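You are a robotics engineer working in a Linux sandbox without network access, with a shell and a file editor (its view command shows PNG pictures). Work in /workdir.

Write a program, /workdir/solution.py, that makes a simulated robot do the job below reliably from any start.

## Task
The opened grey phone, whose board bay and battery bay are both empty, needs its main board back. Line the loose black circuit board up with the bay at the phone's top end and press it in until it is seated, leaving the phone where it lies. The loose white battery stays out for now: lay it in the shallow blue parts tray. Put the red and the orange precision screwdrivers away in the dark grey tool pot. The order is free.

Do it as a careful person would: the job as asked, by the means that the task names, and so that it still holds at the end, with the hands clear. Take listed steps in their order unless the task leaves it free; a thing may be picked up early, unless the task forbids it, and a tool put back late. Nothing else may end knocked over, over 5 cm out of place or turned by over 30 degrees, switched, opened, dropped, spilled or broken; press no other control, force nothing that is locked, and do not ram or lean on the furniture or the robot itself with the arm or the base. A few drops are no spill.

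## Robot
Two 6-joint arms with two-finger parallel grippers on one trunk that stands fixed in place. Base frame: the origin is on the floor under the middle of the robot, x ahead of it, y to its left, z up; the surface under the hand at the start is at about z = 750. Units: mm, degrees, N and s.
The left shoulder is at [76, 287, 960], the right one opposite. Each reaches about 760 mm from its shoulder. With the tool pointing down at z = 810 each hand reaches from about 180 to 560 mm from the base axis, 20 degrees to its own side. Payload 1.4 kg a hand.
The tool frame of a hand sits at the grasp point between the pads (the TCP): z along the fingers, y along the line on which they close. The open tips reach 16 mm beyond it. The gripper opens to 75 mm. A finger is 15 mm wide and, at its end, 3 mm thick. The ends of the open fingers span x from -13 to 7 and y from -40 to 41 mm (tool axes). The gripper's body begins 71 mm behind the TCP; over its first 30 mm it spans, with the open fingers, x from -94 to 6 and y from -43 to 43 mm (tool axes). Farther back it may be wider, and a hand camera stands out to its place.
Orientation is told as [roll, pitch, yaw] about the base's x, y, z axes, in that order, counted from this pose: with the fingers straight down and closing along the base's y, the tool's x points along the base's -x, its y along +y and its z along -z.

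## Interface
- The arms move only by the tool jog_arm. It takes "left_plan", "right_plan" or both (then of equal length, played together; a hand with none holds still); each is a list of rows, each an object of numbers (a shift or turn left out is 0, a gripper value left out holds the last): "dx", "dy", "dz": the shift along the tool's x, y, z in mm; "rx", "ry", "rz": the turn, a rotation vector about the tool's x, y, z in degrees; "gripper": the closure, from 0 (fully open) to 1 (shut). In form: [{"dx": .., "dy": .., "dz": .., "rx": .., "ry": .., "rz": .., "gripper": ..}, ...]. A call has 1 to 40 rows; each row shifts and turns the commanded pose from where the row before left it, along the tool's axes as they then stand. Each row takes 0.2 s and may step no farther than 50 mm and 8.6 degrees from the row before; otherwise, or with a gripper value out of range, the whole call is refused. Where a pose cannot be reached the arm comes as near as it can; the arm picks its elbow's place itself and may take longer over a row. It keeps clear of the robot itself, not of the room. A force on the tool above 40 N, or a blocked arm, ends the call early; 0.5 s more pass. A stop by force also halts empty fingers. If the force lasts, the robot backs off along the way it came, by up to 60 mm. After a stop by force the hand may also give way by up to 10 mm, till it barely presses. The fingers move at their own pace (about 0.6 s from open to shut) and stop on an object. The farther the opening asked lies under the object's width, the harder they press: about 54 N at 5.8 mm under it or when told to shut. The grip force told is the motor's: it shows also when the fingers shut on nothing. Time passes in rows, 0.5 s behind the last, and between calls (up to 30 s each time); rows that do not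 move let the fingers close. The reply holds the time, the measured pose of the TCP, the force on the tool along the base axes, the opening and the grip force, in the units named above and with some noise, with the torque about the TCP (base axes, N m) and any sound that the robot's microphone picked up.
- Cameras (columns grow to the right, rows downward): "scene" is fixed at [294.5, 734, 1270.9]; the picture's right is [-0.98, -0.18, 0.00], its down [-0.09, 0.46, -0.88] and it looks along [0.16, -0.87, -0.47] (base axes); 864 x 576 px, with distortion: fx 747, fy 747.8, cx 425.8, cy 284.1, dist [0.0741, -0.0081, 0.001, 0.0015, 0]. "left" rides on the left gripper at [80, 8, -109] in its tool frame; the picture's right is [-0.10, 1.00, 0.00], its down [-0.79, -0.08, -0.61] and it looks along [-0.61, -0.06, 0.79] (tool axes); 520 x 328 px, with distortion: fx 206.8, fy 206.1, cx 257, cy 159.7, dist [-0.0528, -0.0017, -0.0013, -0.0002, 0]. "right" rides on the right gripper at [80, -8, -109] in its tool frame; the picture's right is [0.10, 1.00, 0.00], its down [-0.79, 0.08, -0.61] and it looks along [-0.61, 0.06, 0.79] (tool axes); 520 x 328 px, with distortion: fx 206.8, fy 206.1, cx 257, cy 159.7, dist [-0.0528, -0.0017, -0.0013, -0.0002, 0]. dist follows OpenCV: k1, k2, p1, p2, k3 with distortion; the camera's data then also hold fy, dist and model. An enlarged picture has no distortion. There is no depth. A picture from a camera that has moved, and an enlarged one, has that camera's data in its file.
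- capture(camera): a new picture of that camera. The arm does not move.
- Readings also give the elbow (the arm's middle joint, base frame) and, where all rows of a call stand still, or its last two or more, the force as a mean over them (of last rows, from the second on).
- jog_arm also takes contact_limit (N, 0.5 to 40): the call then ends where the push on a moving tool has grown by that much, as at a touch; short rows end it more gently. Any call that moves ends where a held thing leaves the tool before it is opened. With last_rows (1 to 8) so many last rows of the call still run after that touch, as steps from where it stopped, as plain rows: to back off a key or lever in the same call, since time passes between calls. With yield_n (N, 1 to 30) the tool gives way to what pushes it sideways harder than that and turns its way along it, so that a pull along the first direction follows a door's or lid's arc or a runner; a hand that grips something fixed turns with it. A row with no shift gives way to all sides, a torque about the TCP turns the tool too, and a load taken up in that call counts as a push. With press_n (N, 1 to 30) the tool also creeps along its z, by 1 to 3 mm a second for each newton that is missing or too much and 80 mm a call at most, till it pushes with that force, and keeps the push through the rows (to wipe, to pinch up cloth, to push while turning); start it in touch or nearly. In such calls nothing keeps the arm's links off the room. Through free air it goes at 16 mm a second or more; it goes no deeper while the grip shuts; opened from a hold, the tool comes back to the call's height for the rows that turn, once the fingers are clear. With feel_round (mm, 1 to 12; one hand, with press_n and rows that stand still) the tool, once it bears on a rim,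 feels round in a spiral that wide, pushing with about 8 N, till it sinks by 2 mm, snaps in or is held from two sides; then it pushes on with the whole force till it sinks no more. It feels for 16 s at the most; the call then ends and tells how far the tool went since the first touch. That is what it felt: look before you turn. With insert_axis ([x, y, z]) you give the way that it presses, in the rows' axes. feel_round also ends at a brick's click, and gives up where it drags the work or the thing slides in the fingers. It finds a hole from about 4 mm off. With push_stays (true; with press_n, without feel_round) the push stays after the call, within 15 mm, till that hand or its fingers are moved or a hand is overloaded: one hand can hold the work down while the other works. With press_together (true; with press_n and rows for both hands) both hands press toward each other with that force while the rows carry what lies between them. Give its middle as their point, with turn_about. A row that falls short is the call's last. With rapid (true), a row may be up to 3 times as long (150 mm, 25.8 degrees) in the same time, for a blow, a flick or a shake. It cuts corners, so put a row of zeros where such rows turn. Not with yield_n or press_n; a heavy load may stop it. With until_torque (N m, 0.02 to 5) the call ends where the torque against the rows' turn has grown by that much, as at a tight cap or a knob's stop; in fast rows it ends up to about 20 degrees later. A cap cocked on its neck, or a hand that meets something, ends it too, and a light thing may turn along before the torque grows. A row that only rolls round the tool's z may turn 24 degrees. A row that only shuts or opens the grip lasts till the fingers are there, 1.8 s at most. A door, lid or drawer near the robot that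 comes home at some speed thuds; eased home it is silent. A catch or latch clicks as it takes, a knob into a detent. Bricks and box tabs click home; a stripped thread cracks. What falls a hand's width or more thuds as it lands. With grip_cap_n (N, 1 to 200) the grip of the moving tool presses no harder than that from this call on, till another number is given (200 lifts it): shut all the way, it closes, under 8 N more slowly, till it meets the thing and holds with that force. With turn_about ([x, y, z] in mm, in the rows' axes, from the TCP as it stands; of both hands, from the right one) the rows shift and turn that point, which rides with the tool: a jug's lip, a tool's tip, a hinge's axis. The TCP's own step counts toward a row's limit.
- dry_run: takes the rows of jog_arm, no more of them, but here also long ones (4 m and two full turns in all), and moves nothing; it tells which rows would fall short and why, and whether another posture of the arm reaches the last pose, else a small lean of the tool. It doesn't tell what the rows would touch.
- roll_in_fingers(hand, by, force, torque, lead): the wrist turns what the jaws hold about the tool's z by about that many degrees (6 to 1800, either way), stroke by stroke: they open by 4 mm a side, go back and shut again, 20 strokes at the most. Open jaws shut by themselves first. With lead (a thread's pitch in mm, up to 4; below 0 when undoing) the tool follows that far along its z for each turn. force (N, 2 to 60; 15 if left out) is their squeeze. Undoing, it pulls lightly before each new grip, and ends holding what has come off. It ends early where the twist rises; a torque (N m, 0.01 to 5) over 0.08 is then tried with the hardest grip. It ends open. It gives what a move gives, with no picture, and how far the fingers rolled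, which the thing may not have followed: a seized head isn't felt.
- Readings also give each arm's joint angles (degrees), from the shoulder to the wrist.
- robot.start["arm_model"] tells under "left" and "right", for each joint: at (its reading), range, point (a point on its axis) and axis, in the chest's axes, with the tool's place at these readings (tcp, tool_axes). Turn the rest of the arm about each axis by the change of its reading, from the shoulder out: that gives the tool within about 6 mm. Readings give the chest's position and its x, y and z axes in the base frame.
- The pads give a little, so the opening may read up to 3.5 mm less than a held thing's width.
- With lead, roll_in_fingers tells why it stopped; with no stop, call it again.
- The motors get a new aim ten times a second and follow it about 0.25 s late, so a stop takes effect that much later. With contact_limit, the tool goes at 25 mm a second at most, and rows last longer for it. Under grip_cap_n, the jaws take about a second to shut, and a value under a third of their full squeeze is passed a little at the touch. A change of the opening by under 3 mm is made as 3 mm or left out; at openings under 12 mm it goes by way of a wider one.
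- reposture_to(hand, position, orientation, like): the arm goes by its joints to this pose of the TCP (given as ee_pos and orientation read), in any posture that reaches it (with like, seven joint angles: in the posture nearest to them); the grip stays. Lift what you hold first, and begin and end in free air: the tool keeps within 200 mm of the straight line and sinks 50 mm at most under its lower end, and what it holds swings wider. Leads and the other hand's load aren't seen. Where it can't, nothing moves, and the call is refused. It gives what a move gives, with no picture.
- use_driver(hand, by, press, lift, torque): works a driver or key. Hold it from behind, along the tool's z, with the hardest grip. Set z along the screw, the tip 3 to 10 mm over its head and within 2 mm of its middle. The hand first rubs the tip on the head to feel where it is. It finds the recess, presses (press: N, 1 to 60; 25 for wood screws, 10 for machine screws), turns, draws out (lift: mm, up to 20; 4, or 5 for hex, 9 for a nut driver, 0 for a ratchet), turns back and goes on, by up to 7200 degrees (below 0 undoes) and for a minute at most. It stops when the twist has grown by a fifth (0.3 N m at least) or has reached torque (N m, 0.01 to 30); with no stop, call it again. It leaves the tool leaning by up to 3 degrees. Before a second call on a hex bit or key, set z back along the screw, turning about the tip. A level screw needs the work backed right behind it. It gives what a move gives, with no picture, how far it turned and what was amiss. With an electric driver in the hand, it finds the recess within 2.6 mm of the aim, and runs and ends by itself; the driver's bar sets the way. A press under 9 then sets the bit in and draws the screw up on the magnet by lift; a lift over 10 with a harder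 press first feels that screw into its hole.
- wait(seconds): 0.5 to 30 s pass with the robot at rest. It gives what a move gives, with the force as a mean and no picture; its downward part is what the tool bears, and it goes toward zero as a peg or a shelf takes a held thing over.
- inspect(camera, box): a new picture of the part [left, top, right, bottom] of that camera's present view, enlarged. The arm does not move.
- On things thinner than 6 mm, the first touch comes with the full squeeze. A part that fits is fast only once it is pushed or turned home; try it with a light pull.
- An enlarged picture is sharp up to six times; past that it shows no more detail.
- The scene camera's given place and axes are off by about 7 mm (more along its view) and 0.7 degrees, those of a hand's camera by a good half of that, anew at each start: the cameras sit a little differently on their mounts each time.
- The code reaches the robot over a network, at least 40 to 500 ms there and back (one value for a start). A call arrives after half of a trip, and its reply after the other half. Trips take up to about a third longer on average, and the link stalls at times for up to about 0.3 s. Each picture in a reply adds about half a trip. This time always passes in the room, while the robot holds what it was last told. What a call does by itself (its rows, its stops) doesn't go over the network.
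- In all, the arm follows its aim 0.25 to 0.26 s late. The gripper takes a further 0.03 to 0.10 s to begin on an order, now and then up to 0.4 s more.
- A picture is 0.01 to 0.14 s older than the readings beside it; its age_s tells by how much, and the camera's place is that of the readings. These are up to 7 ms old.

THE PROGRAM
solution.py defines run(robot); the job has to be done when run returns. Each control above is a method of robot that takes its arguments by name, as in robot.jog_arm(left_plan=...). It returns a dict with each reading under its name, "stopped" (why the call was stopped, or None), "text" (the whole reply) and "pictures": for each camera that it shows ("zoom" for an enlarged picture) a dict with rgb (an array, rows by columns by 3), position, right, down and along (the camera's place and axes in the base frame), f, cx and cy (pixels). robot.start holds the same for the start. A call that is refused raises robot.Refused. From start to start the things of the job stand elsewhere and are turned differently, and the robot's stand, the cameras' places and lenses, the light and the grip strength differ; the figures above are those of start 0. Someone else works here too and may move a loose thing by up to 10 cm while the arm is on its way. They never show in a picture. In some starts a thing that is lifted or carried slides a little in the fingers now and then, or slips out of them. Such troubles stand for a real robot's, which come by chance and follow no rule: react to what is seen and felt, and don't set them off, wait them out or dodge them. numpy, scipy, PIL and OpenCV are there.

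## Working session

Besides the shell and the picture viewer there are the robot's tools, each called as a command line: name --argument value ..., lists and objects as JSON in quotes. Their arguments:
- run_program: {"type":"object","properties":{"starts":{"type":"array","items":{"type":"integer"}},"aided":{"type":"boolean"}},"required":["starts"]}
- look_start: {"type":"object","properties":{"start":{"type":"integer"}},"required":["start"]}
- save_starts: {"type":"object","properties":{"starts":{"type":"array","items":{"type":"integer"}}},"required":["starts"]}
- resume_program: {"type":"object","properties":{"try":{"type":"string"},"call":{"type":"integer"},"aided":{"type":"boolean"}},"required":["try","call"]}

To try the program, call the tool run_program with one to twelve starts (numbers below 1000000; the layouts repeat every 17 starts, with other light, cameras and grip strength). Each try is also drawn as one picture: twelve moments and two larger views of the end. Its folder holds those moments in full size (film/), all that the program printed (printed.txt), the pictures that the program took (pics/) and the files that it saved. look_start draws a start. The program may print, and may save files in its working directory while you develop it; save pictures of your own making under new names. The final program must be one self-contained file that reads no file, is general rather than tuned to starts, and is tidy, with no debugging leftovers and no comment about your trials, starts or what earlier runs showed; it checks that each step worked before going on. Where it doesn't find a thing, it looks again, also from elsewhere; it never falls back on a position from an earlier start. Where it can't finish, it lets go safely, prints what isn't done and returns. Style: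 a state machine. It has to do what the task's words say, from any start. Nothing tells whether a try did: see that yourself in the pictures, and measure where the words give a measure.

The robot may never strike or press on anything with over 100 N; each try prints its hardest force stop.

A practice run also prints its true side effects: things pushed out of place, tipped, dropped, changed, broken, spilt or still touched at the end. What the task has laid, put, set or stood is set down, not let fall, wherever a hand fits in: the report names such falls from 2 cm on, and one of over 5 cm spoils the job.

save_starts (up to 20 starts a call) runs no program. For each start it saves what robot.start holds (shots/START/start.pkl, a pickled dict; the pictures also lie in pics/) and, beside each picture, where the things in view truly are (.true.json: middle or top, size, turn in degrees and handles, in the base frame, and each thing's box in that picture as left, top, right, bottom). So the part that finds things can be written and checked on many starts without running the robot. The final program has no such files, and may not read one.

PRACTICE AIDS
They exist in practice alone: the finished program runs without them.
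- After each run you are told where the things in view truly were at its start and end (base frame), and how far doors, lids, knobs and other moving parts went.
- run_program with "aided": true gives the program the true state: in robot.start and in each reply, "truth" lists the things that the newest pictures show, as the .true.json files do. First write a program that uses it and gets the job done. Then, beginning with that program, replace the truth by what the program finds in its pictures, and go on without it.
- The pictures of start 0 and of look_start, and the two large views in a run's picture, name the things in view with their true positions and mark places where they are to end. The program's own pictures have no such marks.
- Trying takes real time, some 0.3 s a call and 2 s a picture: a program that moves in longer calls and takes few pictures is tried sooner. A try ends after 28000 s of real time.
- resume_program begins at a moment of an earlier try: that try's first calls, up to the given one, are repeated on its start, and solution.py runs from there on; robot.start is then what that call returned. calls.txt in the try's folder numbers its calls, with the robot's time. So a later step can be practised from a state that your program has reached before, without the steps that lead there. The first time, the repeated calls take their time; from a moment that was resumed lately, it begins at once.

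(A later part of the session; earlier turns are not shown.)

```bash
cd /workdir && ls -la . dev dev/src runs && cat dev/src/10_head.py dev/src/20_parts.py
```

```text
.:
total 40
drwxr-xr-x  8 agent agent 4096 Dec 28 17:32 .
drwxr-xr-x 22 root  root  4096 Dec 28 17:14 ..
drwxr-xr-x  3 agent agent 4096 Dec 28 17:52 dev
drwxr-xr-x  2 agent agent 4096 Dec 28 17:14 pics
drwxr-xr-x 15 agent agent 4096 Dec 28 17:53 runs
drwxr-xr-x 19 agent agent 4096 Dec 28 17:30 shots
-rw-r--r--  1 agent agent 6368 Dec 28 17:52 solution.py
drwxr-xr-x  3 agent agent 4096 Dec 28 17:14 start0
drwxr-xr-x  2 agent agent 4096 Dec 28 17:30 view

dev:
total 12560
drwxr-xr-x 3 agent agent    4096 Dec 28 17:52 .
drwxr-xr-x 8 agent agent    4096 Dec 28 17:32 ..
-rw-r--r-- 1 agent agent    1749 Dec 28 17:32 base0.py
-rw-r--r-- 1 agent agent    1302 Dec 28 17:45 base1.py
-rw-r--r-- 1 agent agent    1534 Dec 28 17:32 e1.py
-rw-r--r-- 1 agent agent    1804 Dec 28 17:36 e2.py
-rw-r--r-- 1 agent agent     910 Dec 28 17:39 e3.py
-rw-r--r-- 1 agent agent    1799 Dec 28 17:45 e4.py
-rw-r--r-- 1 agent agent    2103 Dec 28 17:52 e5.py
-rw-r--r-- 1 agent agent 9196007 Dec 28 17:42 geo1.pkl
-rw-r--r-- 1 agent agent    3559 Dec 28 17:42 geo1.py
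-rw-r--r-- 1 agent agent     881 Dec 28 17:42 geo2.py
-rw-r--r-- 1 agent agent 3574853 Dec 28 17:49 geo3.pkl
-rw-r--r-- 1 agent agent    1900 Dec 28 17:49 geo3.py
-rw-r--r-- 1 agent agent    2057 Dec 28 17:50 geo4.py
-rw-r--r-- 1 agent agent    1214 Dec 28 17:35 kin0.py
-rw-r--r-- 1 agent agent     630 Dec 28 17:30 mont.py
drwxr-xr-x 2 agent agent    4096 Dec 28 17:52 src
-rw-r--r-- 1 agent agent     513 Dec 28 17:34 t1.py
-rw-r--r-- 1 agent agent     581 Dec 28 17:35 t2.py
-rw-r--r-- 1 agent agent     516 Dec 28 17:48 t3.py
-rw-r--r-- 1 agent agent    2130 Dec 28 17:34 truepose.py
-rw-r--r-- 1 agent agent     552 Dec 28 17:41 zm.py

dev/src:
total 32
drwxr-xr-x 2 agent agent 4096 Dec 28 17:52 .
drwxr-xr-x 3 agent agent 4096 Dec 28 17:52 ..
-rw-r--r-- 1 agent agent 2152 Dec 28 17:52 10_head.py
-rw-r--r-- 1 agent agent 7956 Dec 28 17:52 20_parts.py
-rw-r--r-- 1 agent agent 8358 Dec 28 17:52 30_vision.py

runs:
total 60
drwxr-xr-x 15 agent agent 4096 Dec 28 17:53 .
drwxr-xr-x  8 agent agent 4096 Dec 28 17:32 ..
drwxr-xr-x  4 agent agent 4096 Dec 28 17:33 002_start0
drwxr-xr-x  4 agent agent 4096 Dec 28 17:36 003_start0
drwxr-xr-x  4 agent agent 4096 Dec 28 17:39 004_start0
drwxr-xr-x  4 agent agent 4096 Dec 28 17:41 005_start7
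drwxr-xr-x  4 agent agent 4096 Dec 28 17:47 006_start16
drwxr-xr-x  4 agent agent 4096 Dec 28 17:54 007_start17
drwxr-xr-x  4 agent agent 4096 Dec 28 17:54 007_start19
drwxr-xr-x  4 agent agent 4096 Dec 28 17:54 007_start20
drwxr-xr-x  4 agent agent 4096 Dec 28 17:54 007_start25
drwxr-xr-x  4 agent agent 4096 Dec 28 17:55 007_start26
drwxr-xr-x  4 agent agent 4096 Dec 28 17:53 007_start27
drwxr-xr-x  4 agent agent 4096 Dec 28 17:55 007_start28
drwxr-xr-x  4 agent agent 4096 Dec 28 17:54 007_start30
"""Seat a phone's main board, lay its battery in the tray and put two screwdrivers in the pot.

Things are found by matching simple models of them to the pictures. Every fit of a thing that
lies flat also tells how the arm truly stands, which corrects its readings. Lengths are in mm,
angles in degrees, and poses are 4 x 4 matrices in the base frame unless they are named otherwise.
"""
import itertools
from dataclasses import dataclass

import cv2
import numpy as np
from numpy.linalg import inv, norm
from scipy.optimize import least_squares
from scipy.spatial.transform import Rotation

TABLE = 750.0
SIDES = ("left", "right")


class Setback(Exception):
    """A step did not work; the state machine lets go and looks again."""


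# ---------------------------------------------------------------- poses

def rigid(shift=(0, 0, 0), turn=(0, 0, 0)):
    """Pose from a shift and a rotation vector."""
    pose = np.eye(4)
    pose[:3, :3] = cv2.Rodrigues(np.radians(np.array(turn, float)))[0]
    pose[:3, 3] = shift
    return pose


def lying(x, y, yaw):
    """Pose of a thing that lies on the table."""
    return rigid((x, y, TABLE), (0, 0, yaw))


def from_axes(position, axes):
    u, _, vt = np.linalg.svd(np.array(axes, float).T)
    pose = rigid(position)
    pose[:3, :3] = u @ vt
    return pose


def pointing(yaw=0.0, lean=0.0, roll=0.0):
    """The tool's turn: fingers down, then leaning away from its camera and rolled sideways."""
    return (rigid(turn=(0, 0, yaw)) @ rigid(turn=(roll, 0, 0)) @ rigid(turn=(0, -lean, 0))
            @ np.diag([-1.0, 1.0, -1.0, 1.0]))


def apply(pose, points):
    return np.asarray(points, float) @ pose[:3, :3].T + pose[:3, 3]


def raised(pose, height):
    return rigid((0, 0, height)) @ pose


def turn_of(pose):
    return Rotation.from_matrix(pose[:3, :3]).as_rotvec(degrees=True)


def heading(vector):
    return float(np.degrees(np.arctan2(vector[1], vector[0])))


def yaw_of(pose):
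    return heading(pose[:2, 0])


def wrap(angle):
    return (angle + 180.0) % 360.0 - 180.0


def gap(a, b):
    """Level distance between two poses."""
    return float(norm(a[:2, 3] - b[:2, 3]))


# ---------------------------------------------------------------- what the things look like

MAT = (88, 98, 118)
COLOUR_AXES = np.array([[0.2, 0.2, 0.2], [1.0, -1.0, 0.0], [0.5, 0.5, -1.0]], np.float32)


def tones(rgb):
    """Logarithmic brightness and two colour axes; a colour cast only shifts them."""
    return np.log(np.asarray(rgb, np.float32) + 14) @ COLOUR_AXES.T


@dataclass
class Contour:
    """Points on edges, the edges' directions, and the colour step from right to left of each."""
    points: np.ndarray
    along: np.ndarray
    steps: np.ndarray


def colour_step(inside, outside):
    inside, outside = np.asarray(inside, float), np.asarray(outside, float)
    return (inside - outside) @ COLOUR_AXES.T / ((inside + outside).mean(-1, keepdims=True) / 2 + 14)


def outline(x0, x1, y0, y1, radius, spacing):
    """Evenly spaced points, anticlockwise round a rounded rectangle, and their directions."""
    corners = ((x1 - radius, y1 - radius), (x0 + radius, y1 - radius),
               (x0 + radius, y0 + radius), (x1 - radius, y0 + radius))
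    arcs = [np.radians(90 * k + np.linspace(0, 90, 7)) for k in range(4)]
    ring = np.vstack([c + radius * np.c_[np.cos(a), np.sin(a)] for c, a in zip(corners, arcs)])
    ring = np.vstack([ring, ring[:1]])
    length = np.r_[0, np.cumsum(norm(np.diff(ring, axis=0), axis=1))]
    count = max(10, int(length[-1] / spacing))

    def at(shift):
        s = ((np.arange(count) + 0.5) * length[-1] / count + shift) % length[-1]
        return np.c_[np.interp(s, length, ring[:, 0]), np.interp(s, length, ring[:, 1])]

    along = at(0.2) - at(-0.2)
    return at(0.0), along / norm(along, axis=1, keepdims=True)


class Part:
    """A thing as coloured patches (x0, x1, y0, y1, corner radius, height, colour, sharp), seen
    from above and painted in their order. The first patch or `box` gives its outline."""

    FINE = 0.2

    def __init__(self, name, patches, level, grain, spacing, box=None):
        self.name, self.patches, self.level, self.grain = name, patches, level, grain
        self.box = np.array(box or patches[0][:4], float)
        self.middle = self.box.reshape(2, 2).mean(1)
        self.radius = float(norm(np.diff(self.box.reshape(2, 2))) / 2)
        self.size = np.diff(self.box.reshape(2, 2)).ravel() + 12
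        self.paint = np.full((*np.round(self.size / self.FINE).astype(int), 3), MAT, np.uint8)
        owner = np.full(self.paint.shape[:2], -1, np.int16)
        for k, patch in enumerate(patches):
            ring = np.round(self.cell(outline(*patch[:5], self.FINE)[0])[:, ::-1]).astype(np.int32)
            cv2.fillPoly(self.paint, [ring], patch[6])
            cv2.fillPoly(owner, [ring], k)
        points, along, steps = [], [], []
        for k, patch in enumerate(patches):
            ring, way = outline(*patch[:5], spacing)
            inner, outer = (tuple(np.round(self.cell(ring + s * way[:, ::-1] * (-1, 1))).astype(int).T)
                            for s in (0.5, -0.5))
            step = colour_step(self.paint[inner], self.paint[outer])
            keep = (owner[inner] == k) & (owner[outer] < k) & (norm(step, axis=1) > 0.12) & patch[7]
            points.append(np.c_[ring, np.full(len(ring), patch[5])][keep])
            along.append(np.c_[way, np.zeros(len(way))][keep])
            steps.append(step[keep])
        self.contour = Contour(np.vstack(points), np.vstack(along), np.vstack(steps))

    def cell(self, points):
        return (points - self.middle + self.size / 2) / self.FINE - 0.5

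    def template(self, grain):
        rows, columns = np.round(self.size / grain).astype(int)
        small = cv2.resize(self.paint, (columns, rows), interpolation=cv2.INTER_AREA)
        return tones(cv2.GaussianBlur(small.astype(np.float32), (0, 0), 0.8))

    def corners(self, margin=0.0, height=0.0):
        x0, x1, y0, y1 = self.box + margin * np.array([-1, 1, -1, 1])
        return np.array([[x0, y0, height], [x1, y0, height], [x1, y1, height], [x0, y1, height]])

    def distance(self, pose, points):
        """Level distance of points from the thing's outline, 0 inside it."""
        local = apply(inv(pose), points)[:, :2]
        return norm(np.maximum(np.abs(local - self.middle) - (self.size - 12) / 2, 0), axis=1)


def disc(x, y, radius, height, colour):
    return (x - radius, x + radius, y - radius, y + radius, radius, height, colour, True)


def screwdriver(name, colour, cap):
    """x runs from the cap's end to the tip."""
    return Part(name, [(0, 8.3, -4.6, 4.6, 1, 5, cap, False),
                       (66, 102, -1, 1, 0.5, 2.5, (120, 128, 132), False),
                       (8.3, 35, -3.4, 3.4, 0.3, 5, colour, True),
                       (30, 63, -3.8, 3.8, 1, 4.5, colour, True),
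                       (58, 67, -2.9, 2.9, 1.5, 4, colour, True)],
                level=4.5, grain=1.5, spacing=1.5, box=(0, 102, -5.5, 5.5))


GOLD, COPPER, STEEL, DARK = (200, 170, 95), (210, 140, 95), (175, 180, 180), (42, 44, 48)
FLOOR, WHITE, PURPLE = (140, 145, 150), (215, 215, 218), (100, 75, 150)

# The board's and the phone's x run toward the phone's top; the phone's origin is its bay's middle.
BOARD = Part("main board", [
    (-22.1, 22.1, -32.4, 32.4, 5, 0.9, (50, 58, 72), True),
    (-14.8, 2.4, -25.2, -10.8, 0.3, 1.2, STEEL, True),
    (-16.2, -3.7, -9.4, 7.0, 0.3, 1.2, STEEL, True),
    (-11.0, 1.5, 8.4, 24.7, 0.3, 1.2, STEEL, True),
    (-11.1, 1.9, -24.0, -12.1, 0.1, 2.1, COPPER, True),
    (-7.5, 0.9, 9.2, 22.2, 0.1, 2.1, COPPER, True),
    (-13.0, -4.2, -30.7, -26.4, 0.3, 1.2, STEEL, True),
    (-0.5, 5.3, -29.9, -25.2, 0.3, 1.2, STEEL, True),
    (-9.0, -0.5, 25.8, 30.1, 0.3, 1.2, STEEL, True),
    (13.3, 19.5, -14.4, -8.0, 0.3, 1.2, STEEL, True),
    (15.5, 20.0, -24.1, -16.5, 0.3, 1.2, STEEL, True),
    (2.9, 5.9, 9.2, 24.2, 0.3, 1.2, STEEL, False),
    (-20.1, -16.9, -25.2, -18.5, 0.1, 1.6, (150, 130, 80), True),
    (-20.3, -17.6, -7.7, 5.0, 0.1, 1.6, (150, 130, 80), True),
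    (-20.0, -17.0, 16.3, 25.2, 0.1, 1.6, (150, 130, 80), True),
    (-15.1, -12.3, 13.9, 22.0, 0.1, 1.6, (150, 130, 80), True),
    (7.9, 10.7, -24.9, -17.8, 0.1, 1.6, (150, 130, 80), True),
    (6.9, 18.1, 7.0, 26.6, 2, 3.2, (130, 135, 140), False),
    disc(12.5, 12.3, 2.6, 3.8, DARK), disc(12.5, 21.2, 2.6, 3.8, DARK),
    *[disc(x, y, 1.85, 0.9, GOLD) for x, y in
      ((-19.1, -12.85), (-19.1, 11.9), (8.65, -29.2), (5.8, 28.5))],
], level=1.5, grain=2.0, spacing=1.5)

PHONE = Part("phone", [
    (-125.5, 25.5, -36, 36, 9, 5, (62, 65, 68), False),
    (-101.5, -24.7, -33.8, 33.8, 0.3, 3, (165, 170, 172), False),
    (-23.3, 23.5, -33.8, 33.8, 4, 3, FLOOR, False),
    (-101.5, -25, 0.8, 13.5, 0.1, 3.1, (55, 55, 57), True),
    (-25.8, -23.5, 1.2, 13.3, 0.1, 5.3, (165, 90, 45), True),
    (-14, 1.8, -17.5, 8.2, 1, 3, (190, 150, 142), True),
    (7.7, 19.5, 6.2, 28, 1, 3, DARK, True),
    (15, 22, -9.1, 3.7, 1, 3, DARK, True),
    (-122, -104, 5, 33, 2, 4, (45, 90, 65), False),
    (-121, -105, -8.5, 2, 0.3, 5, (190, 120, 65), False),
    (-112, -105, -4, 5, 0.3, 6, WHITE, False),
    *[disc(x, y, 1.8, 3, (195, 172, 115)) for x, y in
      ((-19.8, -14.47), (-19.8, 12.14), (16.58, -29.25), (8.79, 9.19), (9.72, 29.8))],
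], level=3.5, grain=3.0, spacing=1.5)

BATTERY = Part("battery", [
    (-31, 31, -37.5, 37.5, 2, 4, WHITE, True),
    (-30.6, -19.5, -37.3, 37.3, 0.5, 4, PURPLE, True),
    (-28.5, -22, -18, 18, 0.5, 4, (150, 135, 180), False),
    (-14, 24, 14, 22, 0.5, 4, (165, 155, 190), False),
    (-16, 26, 28, 33.5, 0.5, 4, (135, 135, 138), False),
], level=4, grain=2.5, spacing=2.0)

TRAY = Part("tray", [(-60, 60, -47.5, 47.5, 5, 16, (45, 110, 190), True)],
            level=12, grain=4.0, spacing=3.0)
RED = screwdriver("red screwdriver", (140, 22, 28), DARK)
ORANGE = screwdriver("orange screwdriver", (175, 110, 25), (120, 120, 125))
POT = Part("tool pot", [disc(0, 0, 34.5, 80, (70, 74, 84))], level=80, grain=1.5, spacing=3.0)
DRIVERS = (RED, ORANGE)
```

```bash
cd /workdir && cat dev/src/30_vision.py dev/base0.py dev/kin0.py dev/base1.py dev/e5.py dev/zm.py dev/mont.py
```

```text
# ---------------------------------------------------------------- pictures

class Picture:
    """A picture with its lens. `pose` is the camera's; `hidden` marks what the hand covers."""

    def __init__(self, data):
        self.rgb = np.asarray(data["rgb"], np.float32)
        self.focal = np.array([data["f"], data.get("fy", data["f"])], float)
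        self.centre = np.array([data["cx"], data["cy"]], float)
        self.dist = np.array(data.get("dist", np.zeros(5)), float)
        self.told = self.pose = from_axes(data["position"], [data[k] for k in ("right", "down", "along")])
        self.hidden = np.zeros(self.rgb.shape[:2], np.uint8)
        self.arm = self.joints = None

    def pixels(self, points):
        """Pixels of points given in the camera's frame."""
        flat = np.clip(points[..., :2] / np.maximum(points[..., 2:], 1.0), -1.8, 1.8)
        x, y, r2 = flat[..., 0], flat[..., 1], (flat ** 2).sum(-1)
        k1, k2, p1, p2, k3 = self.dist
        gain = 1 + r2 * (k1 + r2 * (k2 + r2 * k3))
        bent = np.stack([x * gain + 2 * p1 * x * y + p2 * (r2 + 2 * x * x),
                         y * gain + p1 * (r2 + 2 * y * y) + 2 * p2 * x * y], -1)
        return bent * self.focal + self.centre

    def project(self, points):
        return self.pixels(apply(inv(self.pose), points))

    def shows(self, pixels, border=2):
        rows, columns = self.hidden.shape
        inside = ((pixels >= border) & (pixels < (columns - border, rows - border))).all(-1)
        cells = np.where(inside[..., None], pixels, 0).astype(int)
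        return inside & (self.hidden[cells[..., 1], cells[..., 0]] == 0)

    def hide(self, points):
        """Marks the hull of points, given in the camera's frame, as covered."""
        hull = cv2.convexHull(np.round(self.pixels(points)).astype(np.int32))
        cv2.fillConvexPoly(self.hidden, hull, 1)

    def sample(self, pixels, rgb=None):
        return cv2.remap(self.rgb if rgb is None else rgb, pixels.astype(np.float32), None,
                         cv2.INTER_LINEAR, borderMode=cv2.BORDER_REPLICATE)

    def plan(self, centre, radius, grain, height):
        """The level plane at this height seen from above (rows along x), and where it shows."""
        ticks = np.arange(-int(radius / grain), int(radius / grain) + 1) * grain
        x, y = np.meshgrid(centre[0] + ticks, centre[1] + ticks, indexing="ij")
        pixels = self.project(np.stack([x, y, np.full_like(x, TABLE + height)], -1))
        detail = grain * self.focal[0] / norm(self.pose[:3, 3] - (*centre, TABLE + height))
        rgb = cv2.GaussianBlur(self.rgb, (0, 0), max(0.5, 0.5 * detail))
        return self.sample(pixels, rgb), self.shows(pixels)

    def on_level(self, pixels, height):
        """Where the rays of these pixels meet a level plane."""
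        lens = np.array([[self.focal[0], 0, self.centre[0]], [0, self.focal[1], self.centre[1]], [0, 0, 1]])
        flat = cv2.undistortPoints(np.array(pixels, float).reshape(-1, 1, 2), lens, self.dist)[:, 0]
        rays = np.c_[flat, np.ones(len(flat))] @ self.pose[:3, :3].T
        return self.pose[:3, 3] + rays * (TABLE + height - self.pose[2, 3]) / rays[:, 2:]


def peaks(scores, count, spread):
    """The highest places of a score map, at least `spread` cells apart."""
    scores = scores.copy()
    for _ in range(count):
        row, column = np.unravel_index(np.argmax(scores), scores.shape)
        yield float(scores[row, column]), row, column
        cv2.circle(scores, (int(column), int(row)), int(spread), -1.0, -1)


def match(part, picture, centre, radius, grain, yaws, count=1):
    """The best (score, pose) for a part whose middle lies within `radius` of `centre`."""
    rgb, shown = picture.plan(centre, radius + part.radius + 8, grain, part.level)
    if shown.sum() < 50:
        return []
    plan = tones(rgb)
    plan[~shown] = np.median(plan[shown], axis=0)
    model = part.template(grain)
    for image in (plan, model):
        image[..., 0] -= 0.6 * cv2.GaussianBlur(image[..., 0], (0, 0), 12 / grain)
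    model -= model.mean((0, 1))
    size, cells = plan.shape[0], model.shape[0] * model.shape[1]
    middle = (size - 1) / 2
    best, best_yaw = np.full((size, size), -1, np.float32), np.zeros((size, size), np.float32)
    for yaw in yaws:
        spin = cv2.getRotationMatrix2D((middle, middle), -float(yaw), 1)
        turned = cv2.warpAffine(plan, spin, (size, size), borderMode=cv2.BORDER_REPLICATE)
        product = cv2.matchTemplate(turned, model, cv2.TM_CCORR)
        sums, squares = (cv2.boxFilter(image, -1, model.shape[1::-1], anchor=(0, 0), normalize=False)
                         [:product.shape[0], :product.shape[1]] for image in (turned, turned ** 2))
        spread = (squares - sums ** 2 / cells).sum(-1)
        score = 2 * product / (spread + (model ** 2).sum())
        spin[:, 2] -= (np.array(model.shape[1::-1]) - 1) / 2
        score = cv2.warpAffine(score, spin, (size, size), borderValue=-1,
                               flags=cv2.INTER_LINEAR | cv2.WARP_INVERSE_MAP)
        best_yaw[score > best] = yaw
        best = np.maximum(best, score)
    return [(score, lying(centre[0] + (row - middle) * grain, centre[1] + (column - middle) * grain,
                          best_yaw[row, column]) @ rigid((*-part.middle, 0)))
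            for score, row, column in peaks(best, count, part.radius / grain)]


def find_edges(picture, pixels, normals, steps, reach):
    """How far along its normal each edge truly lies, and whether it was found."""
    ticks = np.arange(-np.ceil(reach) - 2, np.ceil(reach) + 2.1, 0.5)
    line = pixels[:, None] + ticks[:, None] * normals[:, None]
    sideways = normals[:, None, ::-1] * (1, -1)
    rgb = sum(picture.sample(line + k * sideways) for k in (-1.2, 0, 1.2)) / 3
    level = cv2.blur(rgb.mean(-1), (13, 1)) + 14
    rgb = cv2.GaussianBlur(rgb, (7, 1), 1.2)
    size = norm(steps, axis=1, keepdims=True)
    fall = np.einsum("ntc,nc->nt", (rgb[:, :-4] - rgb[:, 4:]) @ COLOUR_AXES.T, steps / size) / level[:, 2:-2]
    ticks, inner = ticks[3:-3], fall[:, 1:-1]
    crest = (inner >= fall[:, :-2]) & (inner >= fall[:, 2:])
    merit = crest * np.minimum(inner, size) * (1 - 0.5 * (ticks / (reach + 1)) ** 2)
    rows, at = np.arange(len(pixels)), merit.argmax(1)
    before, top, after = (fall[rows, at + k] for k in range(3))
    shift = 0.25 * (before - after) / np.minimum(before - 2 * top + after, -1e-6)
    found = crest[rows, at] & (top > np.maximum(0.12 * size[:, 0], 0.025))
    return ticks[at] + np.clip(shift, -0.5, 0.5), found


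@dataclass
class Fit:
    values: np.ndarray
    covariance: np.ndarray
    support: float
    shown: float


def fit_contour(picture, contour, place, covariance, reach):
    """Fits the values v of place(v), the thing's pose in the camera's frame, to the picture's
    edges. `covariance` is that of v beforehand; edges are first sought within `reach` mm."""
    weight = np.linalg.cholesky(inv(covariance)).T
    values = np.zeros(len(covariance))
    scale = picture.focal[0] / np.median(apply(place(values), contour.points)[:, 2])
    for span in np.geomspace(max(reach * scale, 2.5), 2.0, 6):
        pose = place(values)
        pixels = picture.pixels(apply(pose, contour.points))
        way = picture.pixels(apply(pose, contour.points + 0.3 * contour.along)) - pixels
        normals = way[:, ::-1] * (-1, 1) / np.maximum(norm(way, axis=1, keepdims=True), 1e-9)
        shown = picture.shows(pixels)
        offsets, found = find_edges(picture, pixels, normals, contour.steps, span)
        use = shown & found
        if use.sum() < 12:
            return Fit(values, covariance, 0.0, float(shown.mean()))
        targets = pixels[use] + offsets[use, None] * normals[use]
        noise = 0.6 * np.sqrt(max(use.sum() / 40, 1))

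        def misses(v):
            return ((picture.pixels(apply(place(v), contour.points[use])) - targets) * normals[use]).sum(1)

        def residuals(v):
            miss = misses(v)
            return np.r_[miss / np.sqrt(1 + (3 * miss / span) ** 2) / noise, weight @ v]

        result = least_squares(residuals, values, x_scale=np.sqrt(np.diag(covariance)), max_nfev=8)
        values = result.x
    close = np.abs(misses(values)) < max(1.2, 0.35 * scale)
    return Fit(values, inv(result.jac.T @ result.jac), close.sum() / shown.sum(), float(shown.mean()))


import numpy as np, cv2, pickle, time, os, sys
from scipy.spatial.transform import Rotation as Rot
R0=np.diag([-1.,1.,-1.])
def rpy2R(o): return Rot.from_euler('xyz',o,degrees=True).as_matrix()@R0
def R2rpy(R): return Rot.from_matrix(R@R0).as_euler('xyz',degrees=True)
LOG=[]
class Bot:
    def __init__(s,robot):
        s.r=robot; s.last=robot.start; s.cmd={h:s.pose(h) for h in('left','right')}
        LOG.append(('start',{},robot.start))
    def pose(s,h): return np.array(s.last[h+'_ee_pos'],float), rpy2R(s.last[h+'_orientation'])
    def call(s,name,**k):
        r=getattr(s.r,name)(**k)
        LOG.append((name,k,r))
        if 'left_ee_pos' in r: s.last=r
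        return r
    def rows(s,h,p,R,step=30.,ang=6.,frm=None):
        p0,Ra=frm or s.cmd[h]
        rv=Rot.from_matrix(Ra.T@R).as_rotvec()
        n=int(max(1,np.ceil(np.linalg.norm(p-p0)/step),np.ceil(np.degrees(np.linalg.norm(rv))/ang)))
        out=[]; Rc=Ra
        for i in range(n):
            d=Rc.T@((p-p0)/n); w=np.degrees(rv/n)
            out.append(dict(dx=float(d[0]),dy=float(d[1]),dz=float(d[2]),rx=float(w[0]),ry=float(w[1]),rz=float(w[2])))
            Rc=Rc@Rot.from_rotvec(rv/n).as_matrix()
        return out
    def move(s,h,p,o,step=30.,meas=False,**k):
        p=np.array(p,float); R=rpy2R(o) if np.ndim(o)==1 else o
        rows=s.rows(h,p,R,step,frm=s.pose(h) if meas else None)
        for i in range(0,len(rows),40):
            r=s.call('jog_arm',**{h+'_plan':rows[i:i+40]},**k)
        s.cmd[h]=(p,R)
        print('move',h,p,np.round(R2rpy(R),1),'->',r[h+'_ee_pos'],r[h+'_orientation'],'F',r[h+'_wrist_force'],'q',r[h+'_joint angles'],r['stopped'],list(r.get('pictures',{})))
        return r
def save():
    pickle.dump(LOG,open('log.pkl','wb'))
J=[0,1,3,4,5,6]
class Kin:
    def __init__(s,start,h):
        m=start['arm_model'][h]; o=np.array(start['chest position'])
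        s.at=np.array(m['at'])[J]; s.rng=np.array(m['range'])[J]
        s.pt=np.array(m['point'])[J]+o; s.ax=np.array(m['axis'])[J]; s.ax/=np.linalg.norm(s.ax,axis=1)[:,None]
        s.p0=np.array(m['tcp'])+o; u,_,vt=np.linalg.svd(np.array(m['tool_axes']).T); s.R0=u@vt
    def fk(s,q,jac=False):
        R=np.eye(3); t=np.zeros(3); A=[];P=[]
        for a,p,d in zip(s.ax,s.pt,np.radians(q-s.at)):
            A.append(R@a); P.append(R@p+t)
            Q=cv2.Rodrigues(a*d)[0]; t=t+R@(p-Q@p); R=R@Q
        p=R@s.p0+t
        if not jac: return p,R@s.R0
        A=np.array(A); return p,R@s.R0,np.vstack([np.cross(A,p-np.array(P)).T,A.T])
    def ik(s,p,R,q,margin=0):
        q=np.array(q,float); W=np.array([1,1,1,200,200,200.])
        for i in range(60):
            p1,R1,Jm=s.fk(q,True); e=np.r_[p-p1,cv2.Rodrigues(R@R1.T)[0].ravel()]*W
            if np.linalg.norm(e)<0.02: return q
            Jm=Jm*W[:,None]; d=np.degrees(np.linalg.solve(Jm.T@Jm+25*np.eye(6),Jm.T@e))
            q=np.clip(q+d*min(1,20/np.abs(d).max()),s.rng[:,0]+margin,s.rng[:,1]-margin)
        return None
def camR(p):
    u,s,vt=np.linalg.svd(np.array([p['right'],p['down'],p['along']]).T); return u@vt
class Bot2(Bot):
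    def __init__(s,robot):
        Bot.__init__(s,robot); s.K={h:Kin(robot.start,h) for h in('left','right')}
        s.cam={}
        for h in s.K:
            p,R=s.pose(h); c=robot.start['pictures'][h]; s.cam[h]=(R.T@(c['position']-p),R.T@camR(c),c)
    def q(s,h): return np.array(s.last[h+'_joint angles'])[J]
    def goto(s,h,p,R,**k):
        p=np.array(p,float); R=rpy2R(R) if np.ndim(R)==1 else R
        q=s.K[h].ik(p,R,s.q(h),3)
        if q is None: return None
        rows=s.rows(h,p,R,k.pop('step',30))
        for i in range(0,len(rows),40): r=s.call('jog_arm',**{h+'_plan':rows[i:i+40]},**k)
        s.cmd[h]=s.pose(h) if (r['stopped'] or 'out of reach' in r['text']) else (p,R)
        return r
    def zoom(s,h,X,z):
        p,R=s.pose(h); t,Q,c=s.cam[h]; v=(R@Q).T@(np.array(X)-p-R@t)
        u=c['f']*v[:2]/v[2]+[c['cx'],c['cy']]; w=np.array([260,164])/z
        u=np.clip(u,w,np.array([520,328])-w)
        return s.call('inspect',camera=h,box=[int(round(x)) for x in np.r_[u-w,u+w]])
    def truth(s,name):
        for _,_,r in LOG[::-1]:
            for t in r.get('truth',[]):
                if name in t['name'] and 'centre' in t: return np.array(t['centre'])
def run(robot):
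    b=Bot2(robot)
    def zoom(h,name,X,z):
        r=b.zoom(h,X,z); LOG[-1][1]['thing']=name
    def views(h,name,X,vs,z,back=45,low=790,side=18):
        b.goto(h,X+[-40,0,130],[0,0,0])
        for o in vs:
            R=rpy2R(o); p=X-R@np.array([side,0,back]); p[2]=max(p[2],low)
            if b.goto(h,p,R) is None: continue
            zoom(h,name,X,z)
        b.goto(h,b.pose(h)[0]*[1,1,0]+[-30,0,900],[0,0,0])
    try:
        b.call('jog_arm',left_plan=[{}])
        T={n:b.truth(n) for n in('black main','grey phone','white phone','tray','pot','red prec','orange prec')}
        pickle.dump(T,open('T.pkl','wb'))
        b.goto('right',[250,-130,1020],[0,0,0]); b.goto('left',[250,150,1020],[0,0,0])
        for h in('left','right'):
            b.call('capture',camera=h); b.call('inspect',camera=h,box=[150,90,370,229])
        for n,h,z in(('black main','left',6),('grey phone','left',2.5),('white phone','right',6),('tray','right',3),('pot','left',4),('red prec','left',4),('orange prec','right',6)): zoom(h,n,T[n],z)
        b.goto('right',[260,-330,1000],[0,0,0])
        bay=T['grey phone']+[50,0,0]
        views('left','grey phone',bay,[(0,0,0),(0,-20,0),(0,20,0),(0,0,-70)],2.6,side=25)
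        views('left','black main',T['black main'],[(0,0,0),(0,-25,0),(0,-10,-40)],3.4)
        b.goto('left',T['black main']+[-110,0,90],[0,-50,0]); zoom('left','black main',T['black main'],4)
        views('left','red prec',T['red prec'],[(0,0,0),(0,0,-60)],2.4,side=0,back=60)
        for o,p in (((0,-25,0),[-130,-30,130]),((0,-45,0),[-130,-30,130])):
            if b.goto('left',T['pot']+p,o) is not None: zoom('left','pot',T['pot']+[0,0,20],2.4); b.call('capture',camera='left')
        b.goto('left',[260,330,1000],[0,0,0])
        views('right','white phone',T['white phone'],[(0,-20,0),(0,-15,90)],2.6,back=55)
        views('right','orange prec',T['orange prec'],[(0,-20,0),(0,-15,82)],2.4,side=0,back=60)
        views('right','grey phone',bay,[(0,0,0),(0,-15,70)],2.6,side=25)
        views('right','tray',T['tray'],[(0,0,30)],1.8,back=90)
    finally:
        save()
import sys,pickle,glob,cv2; sys.path.insert(0,'dev')
from mont import mont
run=sys.argv[1]; cols=int(sys.argv[2]); sc=float(sys.argv[3]); kind=sys.argv[4]; a=int(sys.argv[5]) if len(sys.argv)>5 else 0; b=int(sys.argv[6]) if len(sys.argv)>6 else 999
L=pickle.load(open(glob.glob(f'runs/{run}*/log.pkl')[0],'rb'))
ims=[];lab=[]
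for i,(n,k,r) in enumerate(L):
    for c,p in r.get('pictures',{}).items():
        if (kind=='all' or c in kind.split(',')) and a<=i<=b: ims.append(p['rgb'][:,:,::-1].copy()); lab.append(i)
mont(ims,cols,'view/a.png',sc,lab)
import cv2, numpy as np, sys
def mont(files, cols, out, scale=1.0, labels=None):
    ims=[cv2.imread(f) if isinstance(f,str) else f for f in files]
    h=max(i.shape[0] for i in ims); w=max(i.shape[1] for i in ims)
    rows=(len(ims)+cols-1)//cols
    M=np.zeros((rows*h,cols*w,3),np.uint8)
    for k,i in enumerate(ims):
        i=i.copy()
        if labels: cv2.putText(i,str(labels[k]),(5,20),0,0.6,(0,255,255),2)
        M[k//cols*h:k//cols*h+i.shape[0],k%cols*w:k%cols*w+i.shape[1]]=i
    if scale!=1: M=cv2.resize(M,None,fx=scale,fy=scale,interpolation=cv2.INTER_AREA if scale<1 else cv2.INTER_CUBIC)
    cv2.imwrite(out,M)
```

View /workdir/start0/pics/000_scene.png

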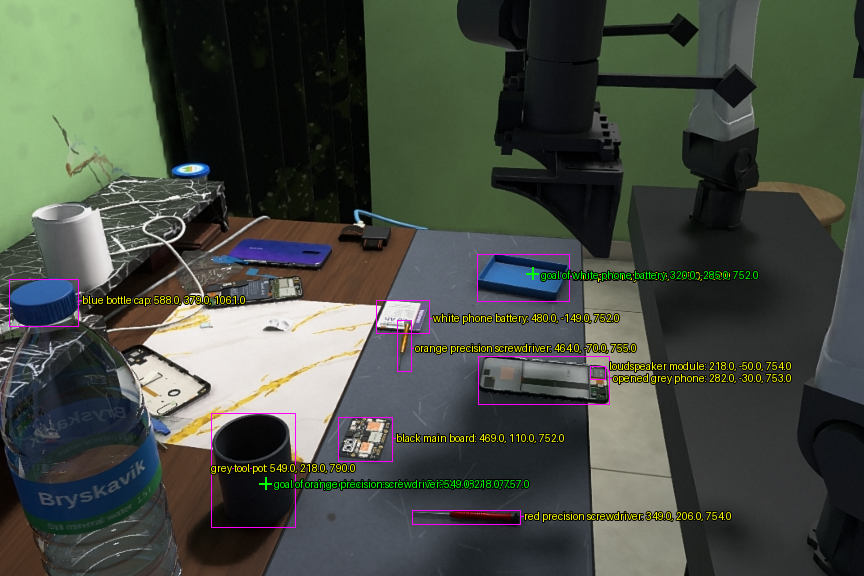

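```bash
cd /workdir && python3 dev/zm.py 007_start17 5 0.75 all 1 999
```

```text
(no output)
```

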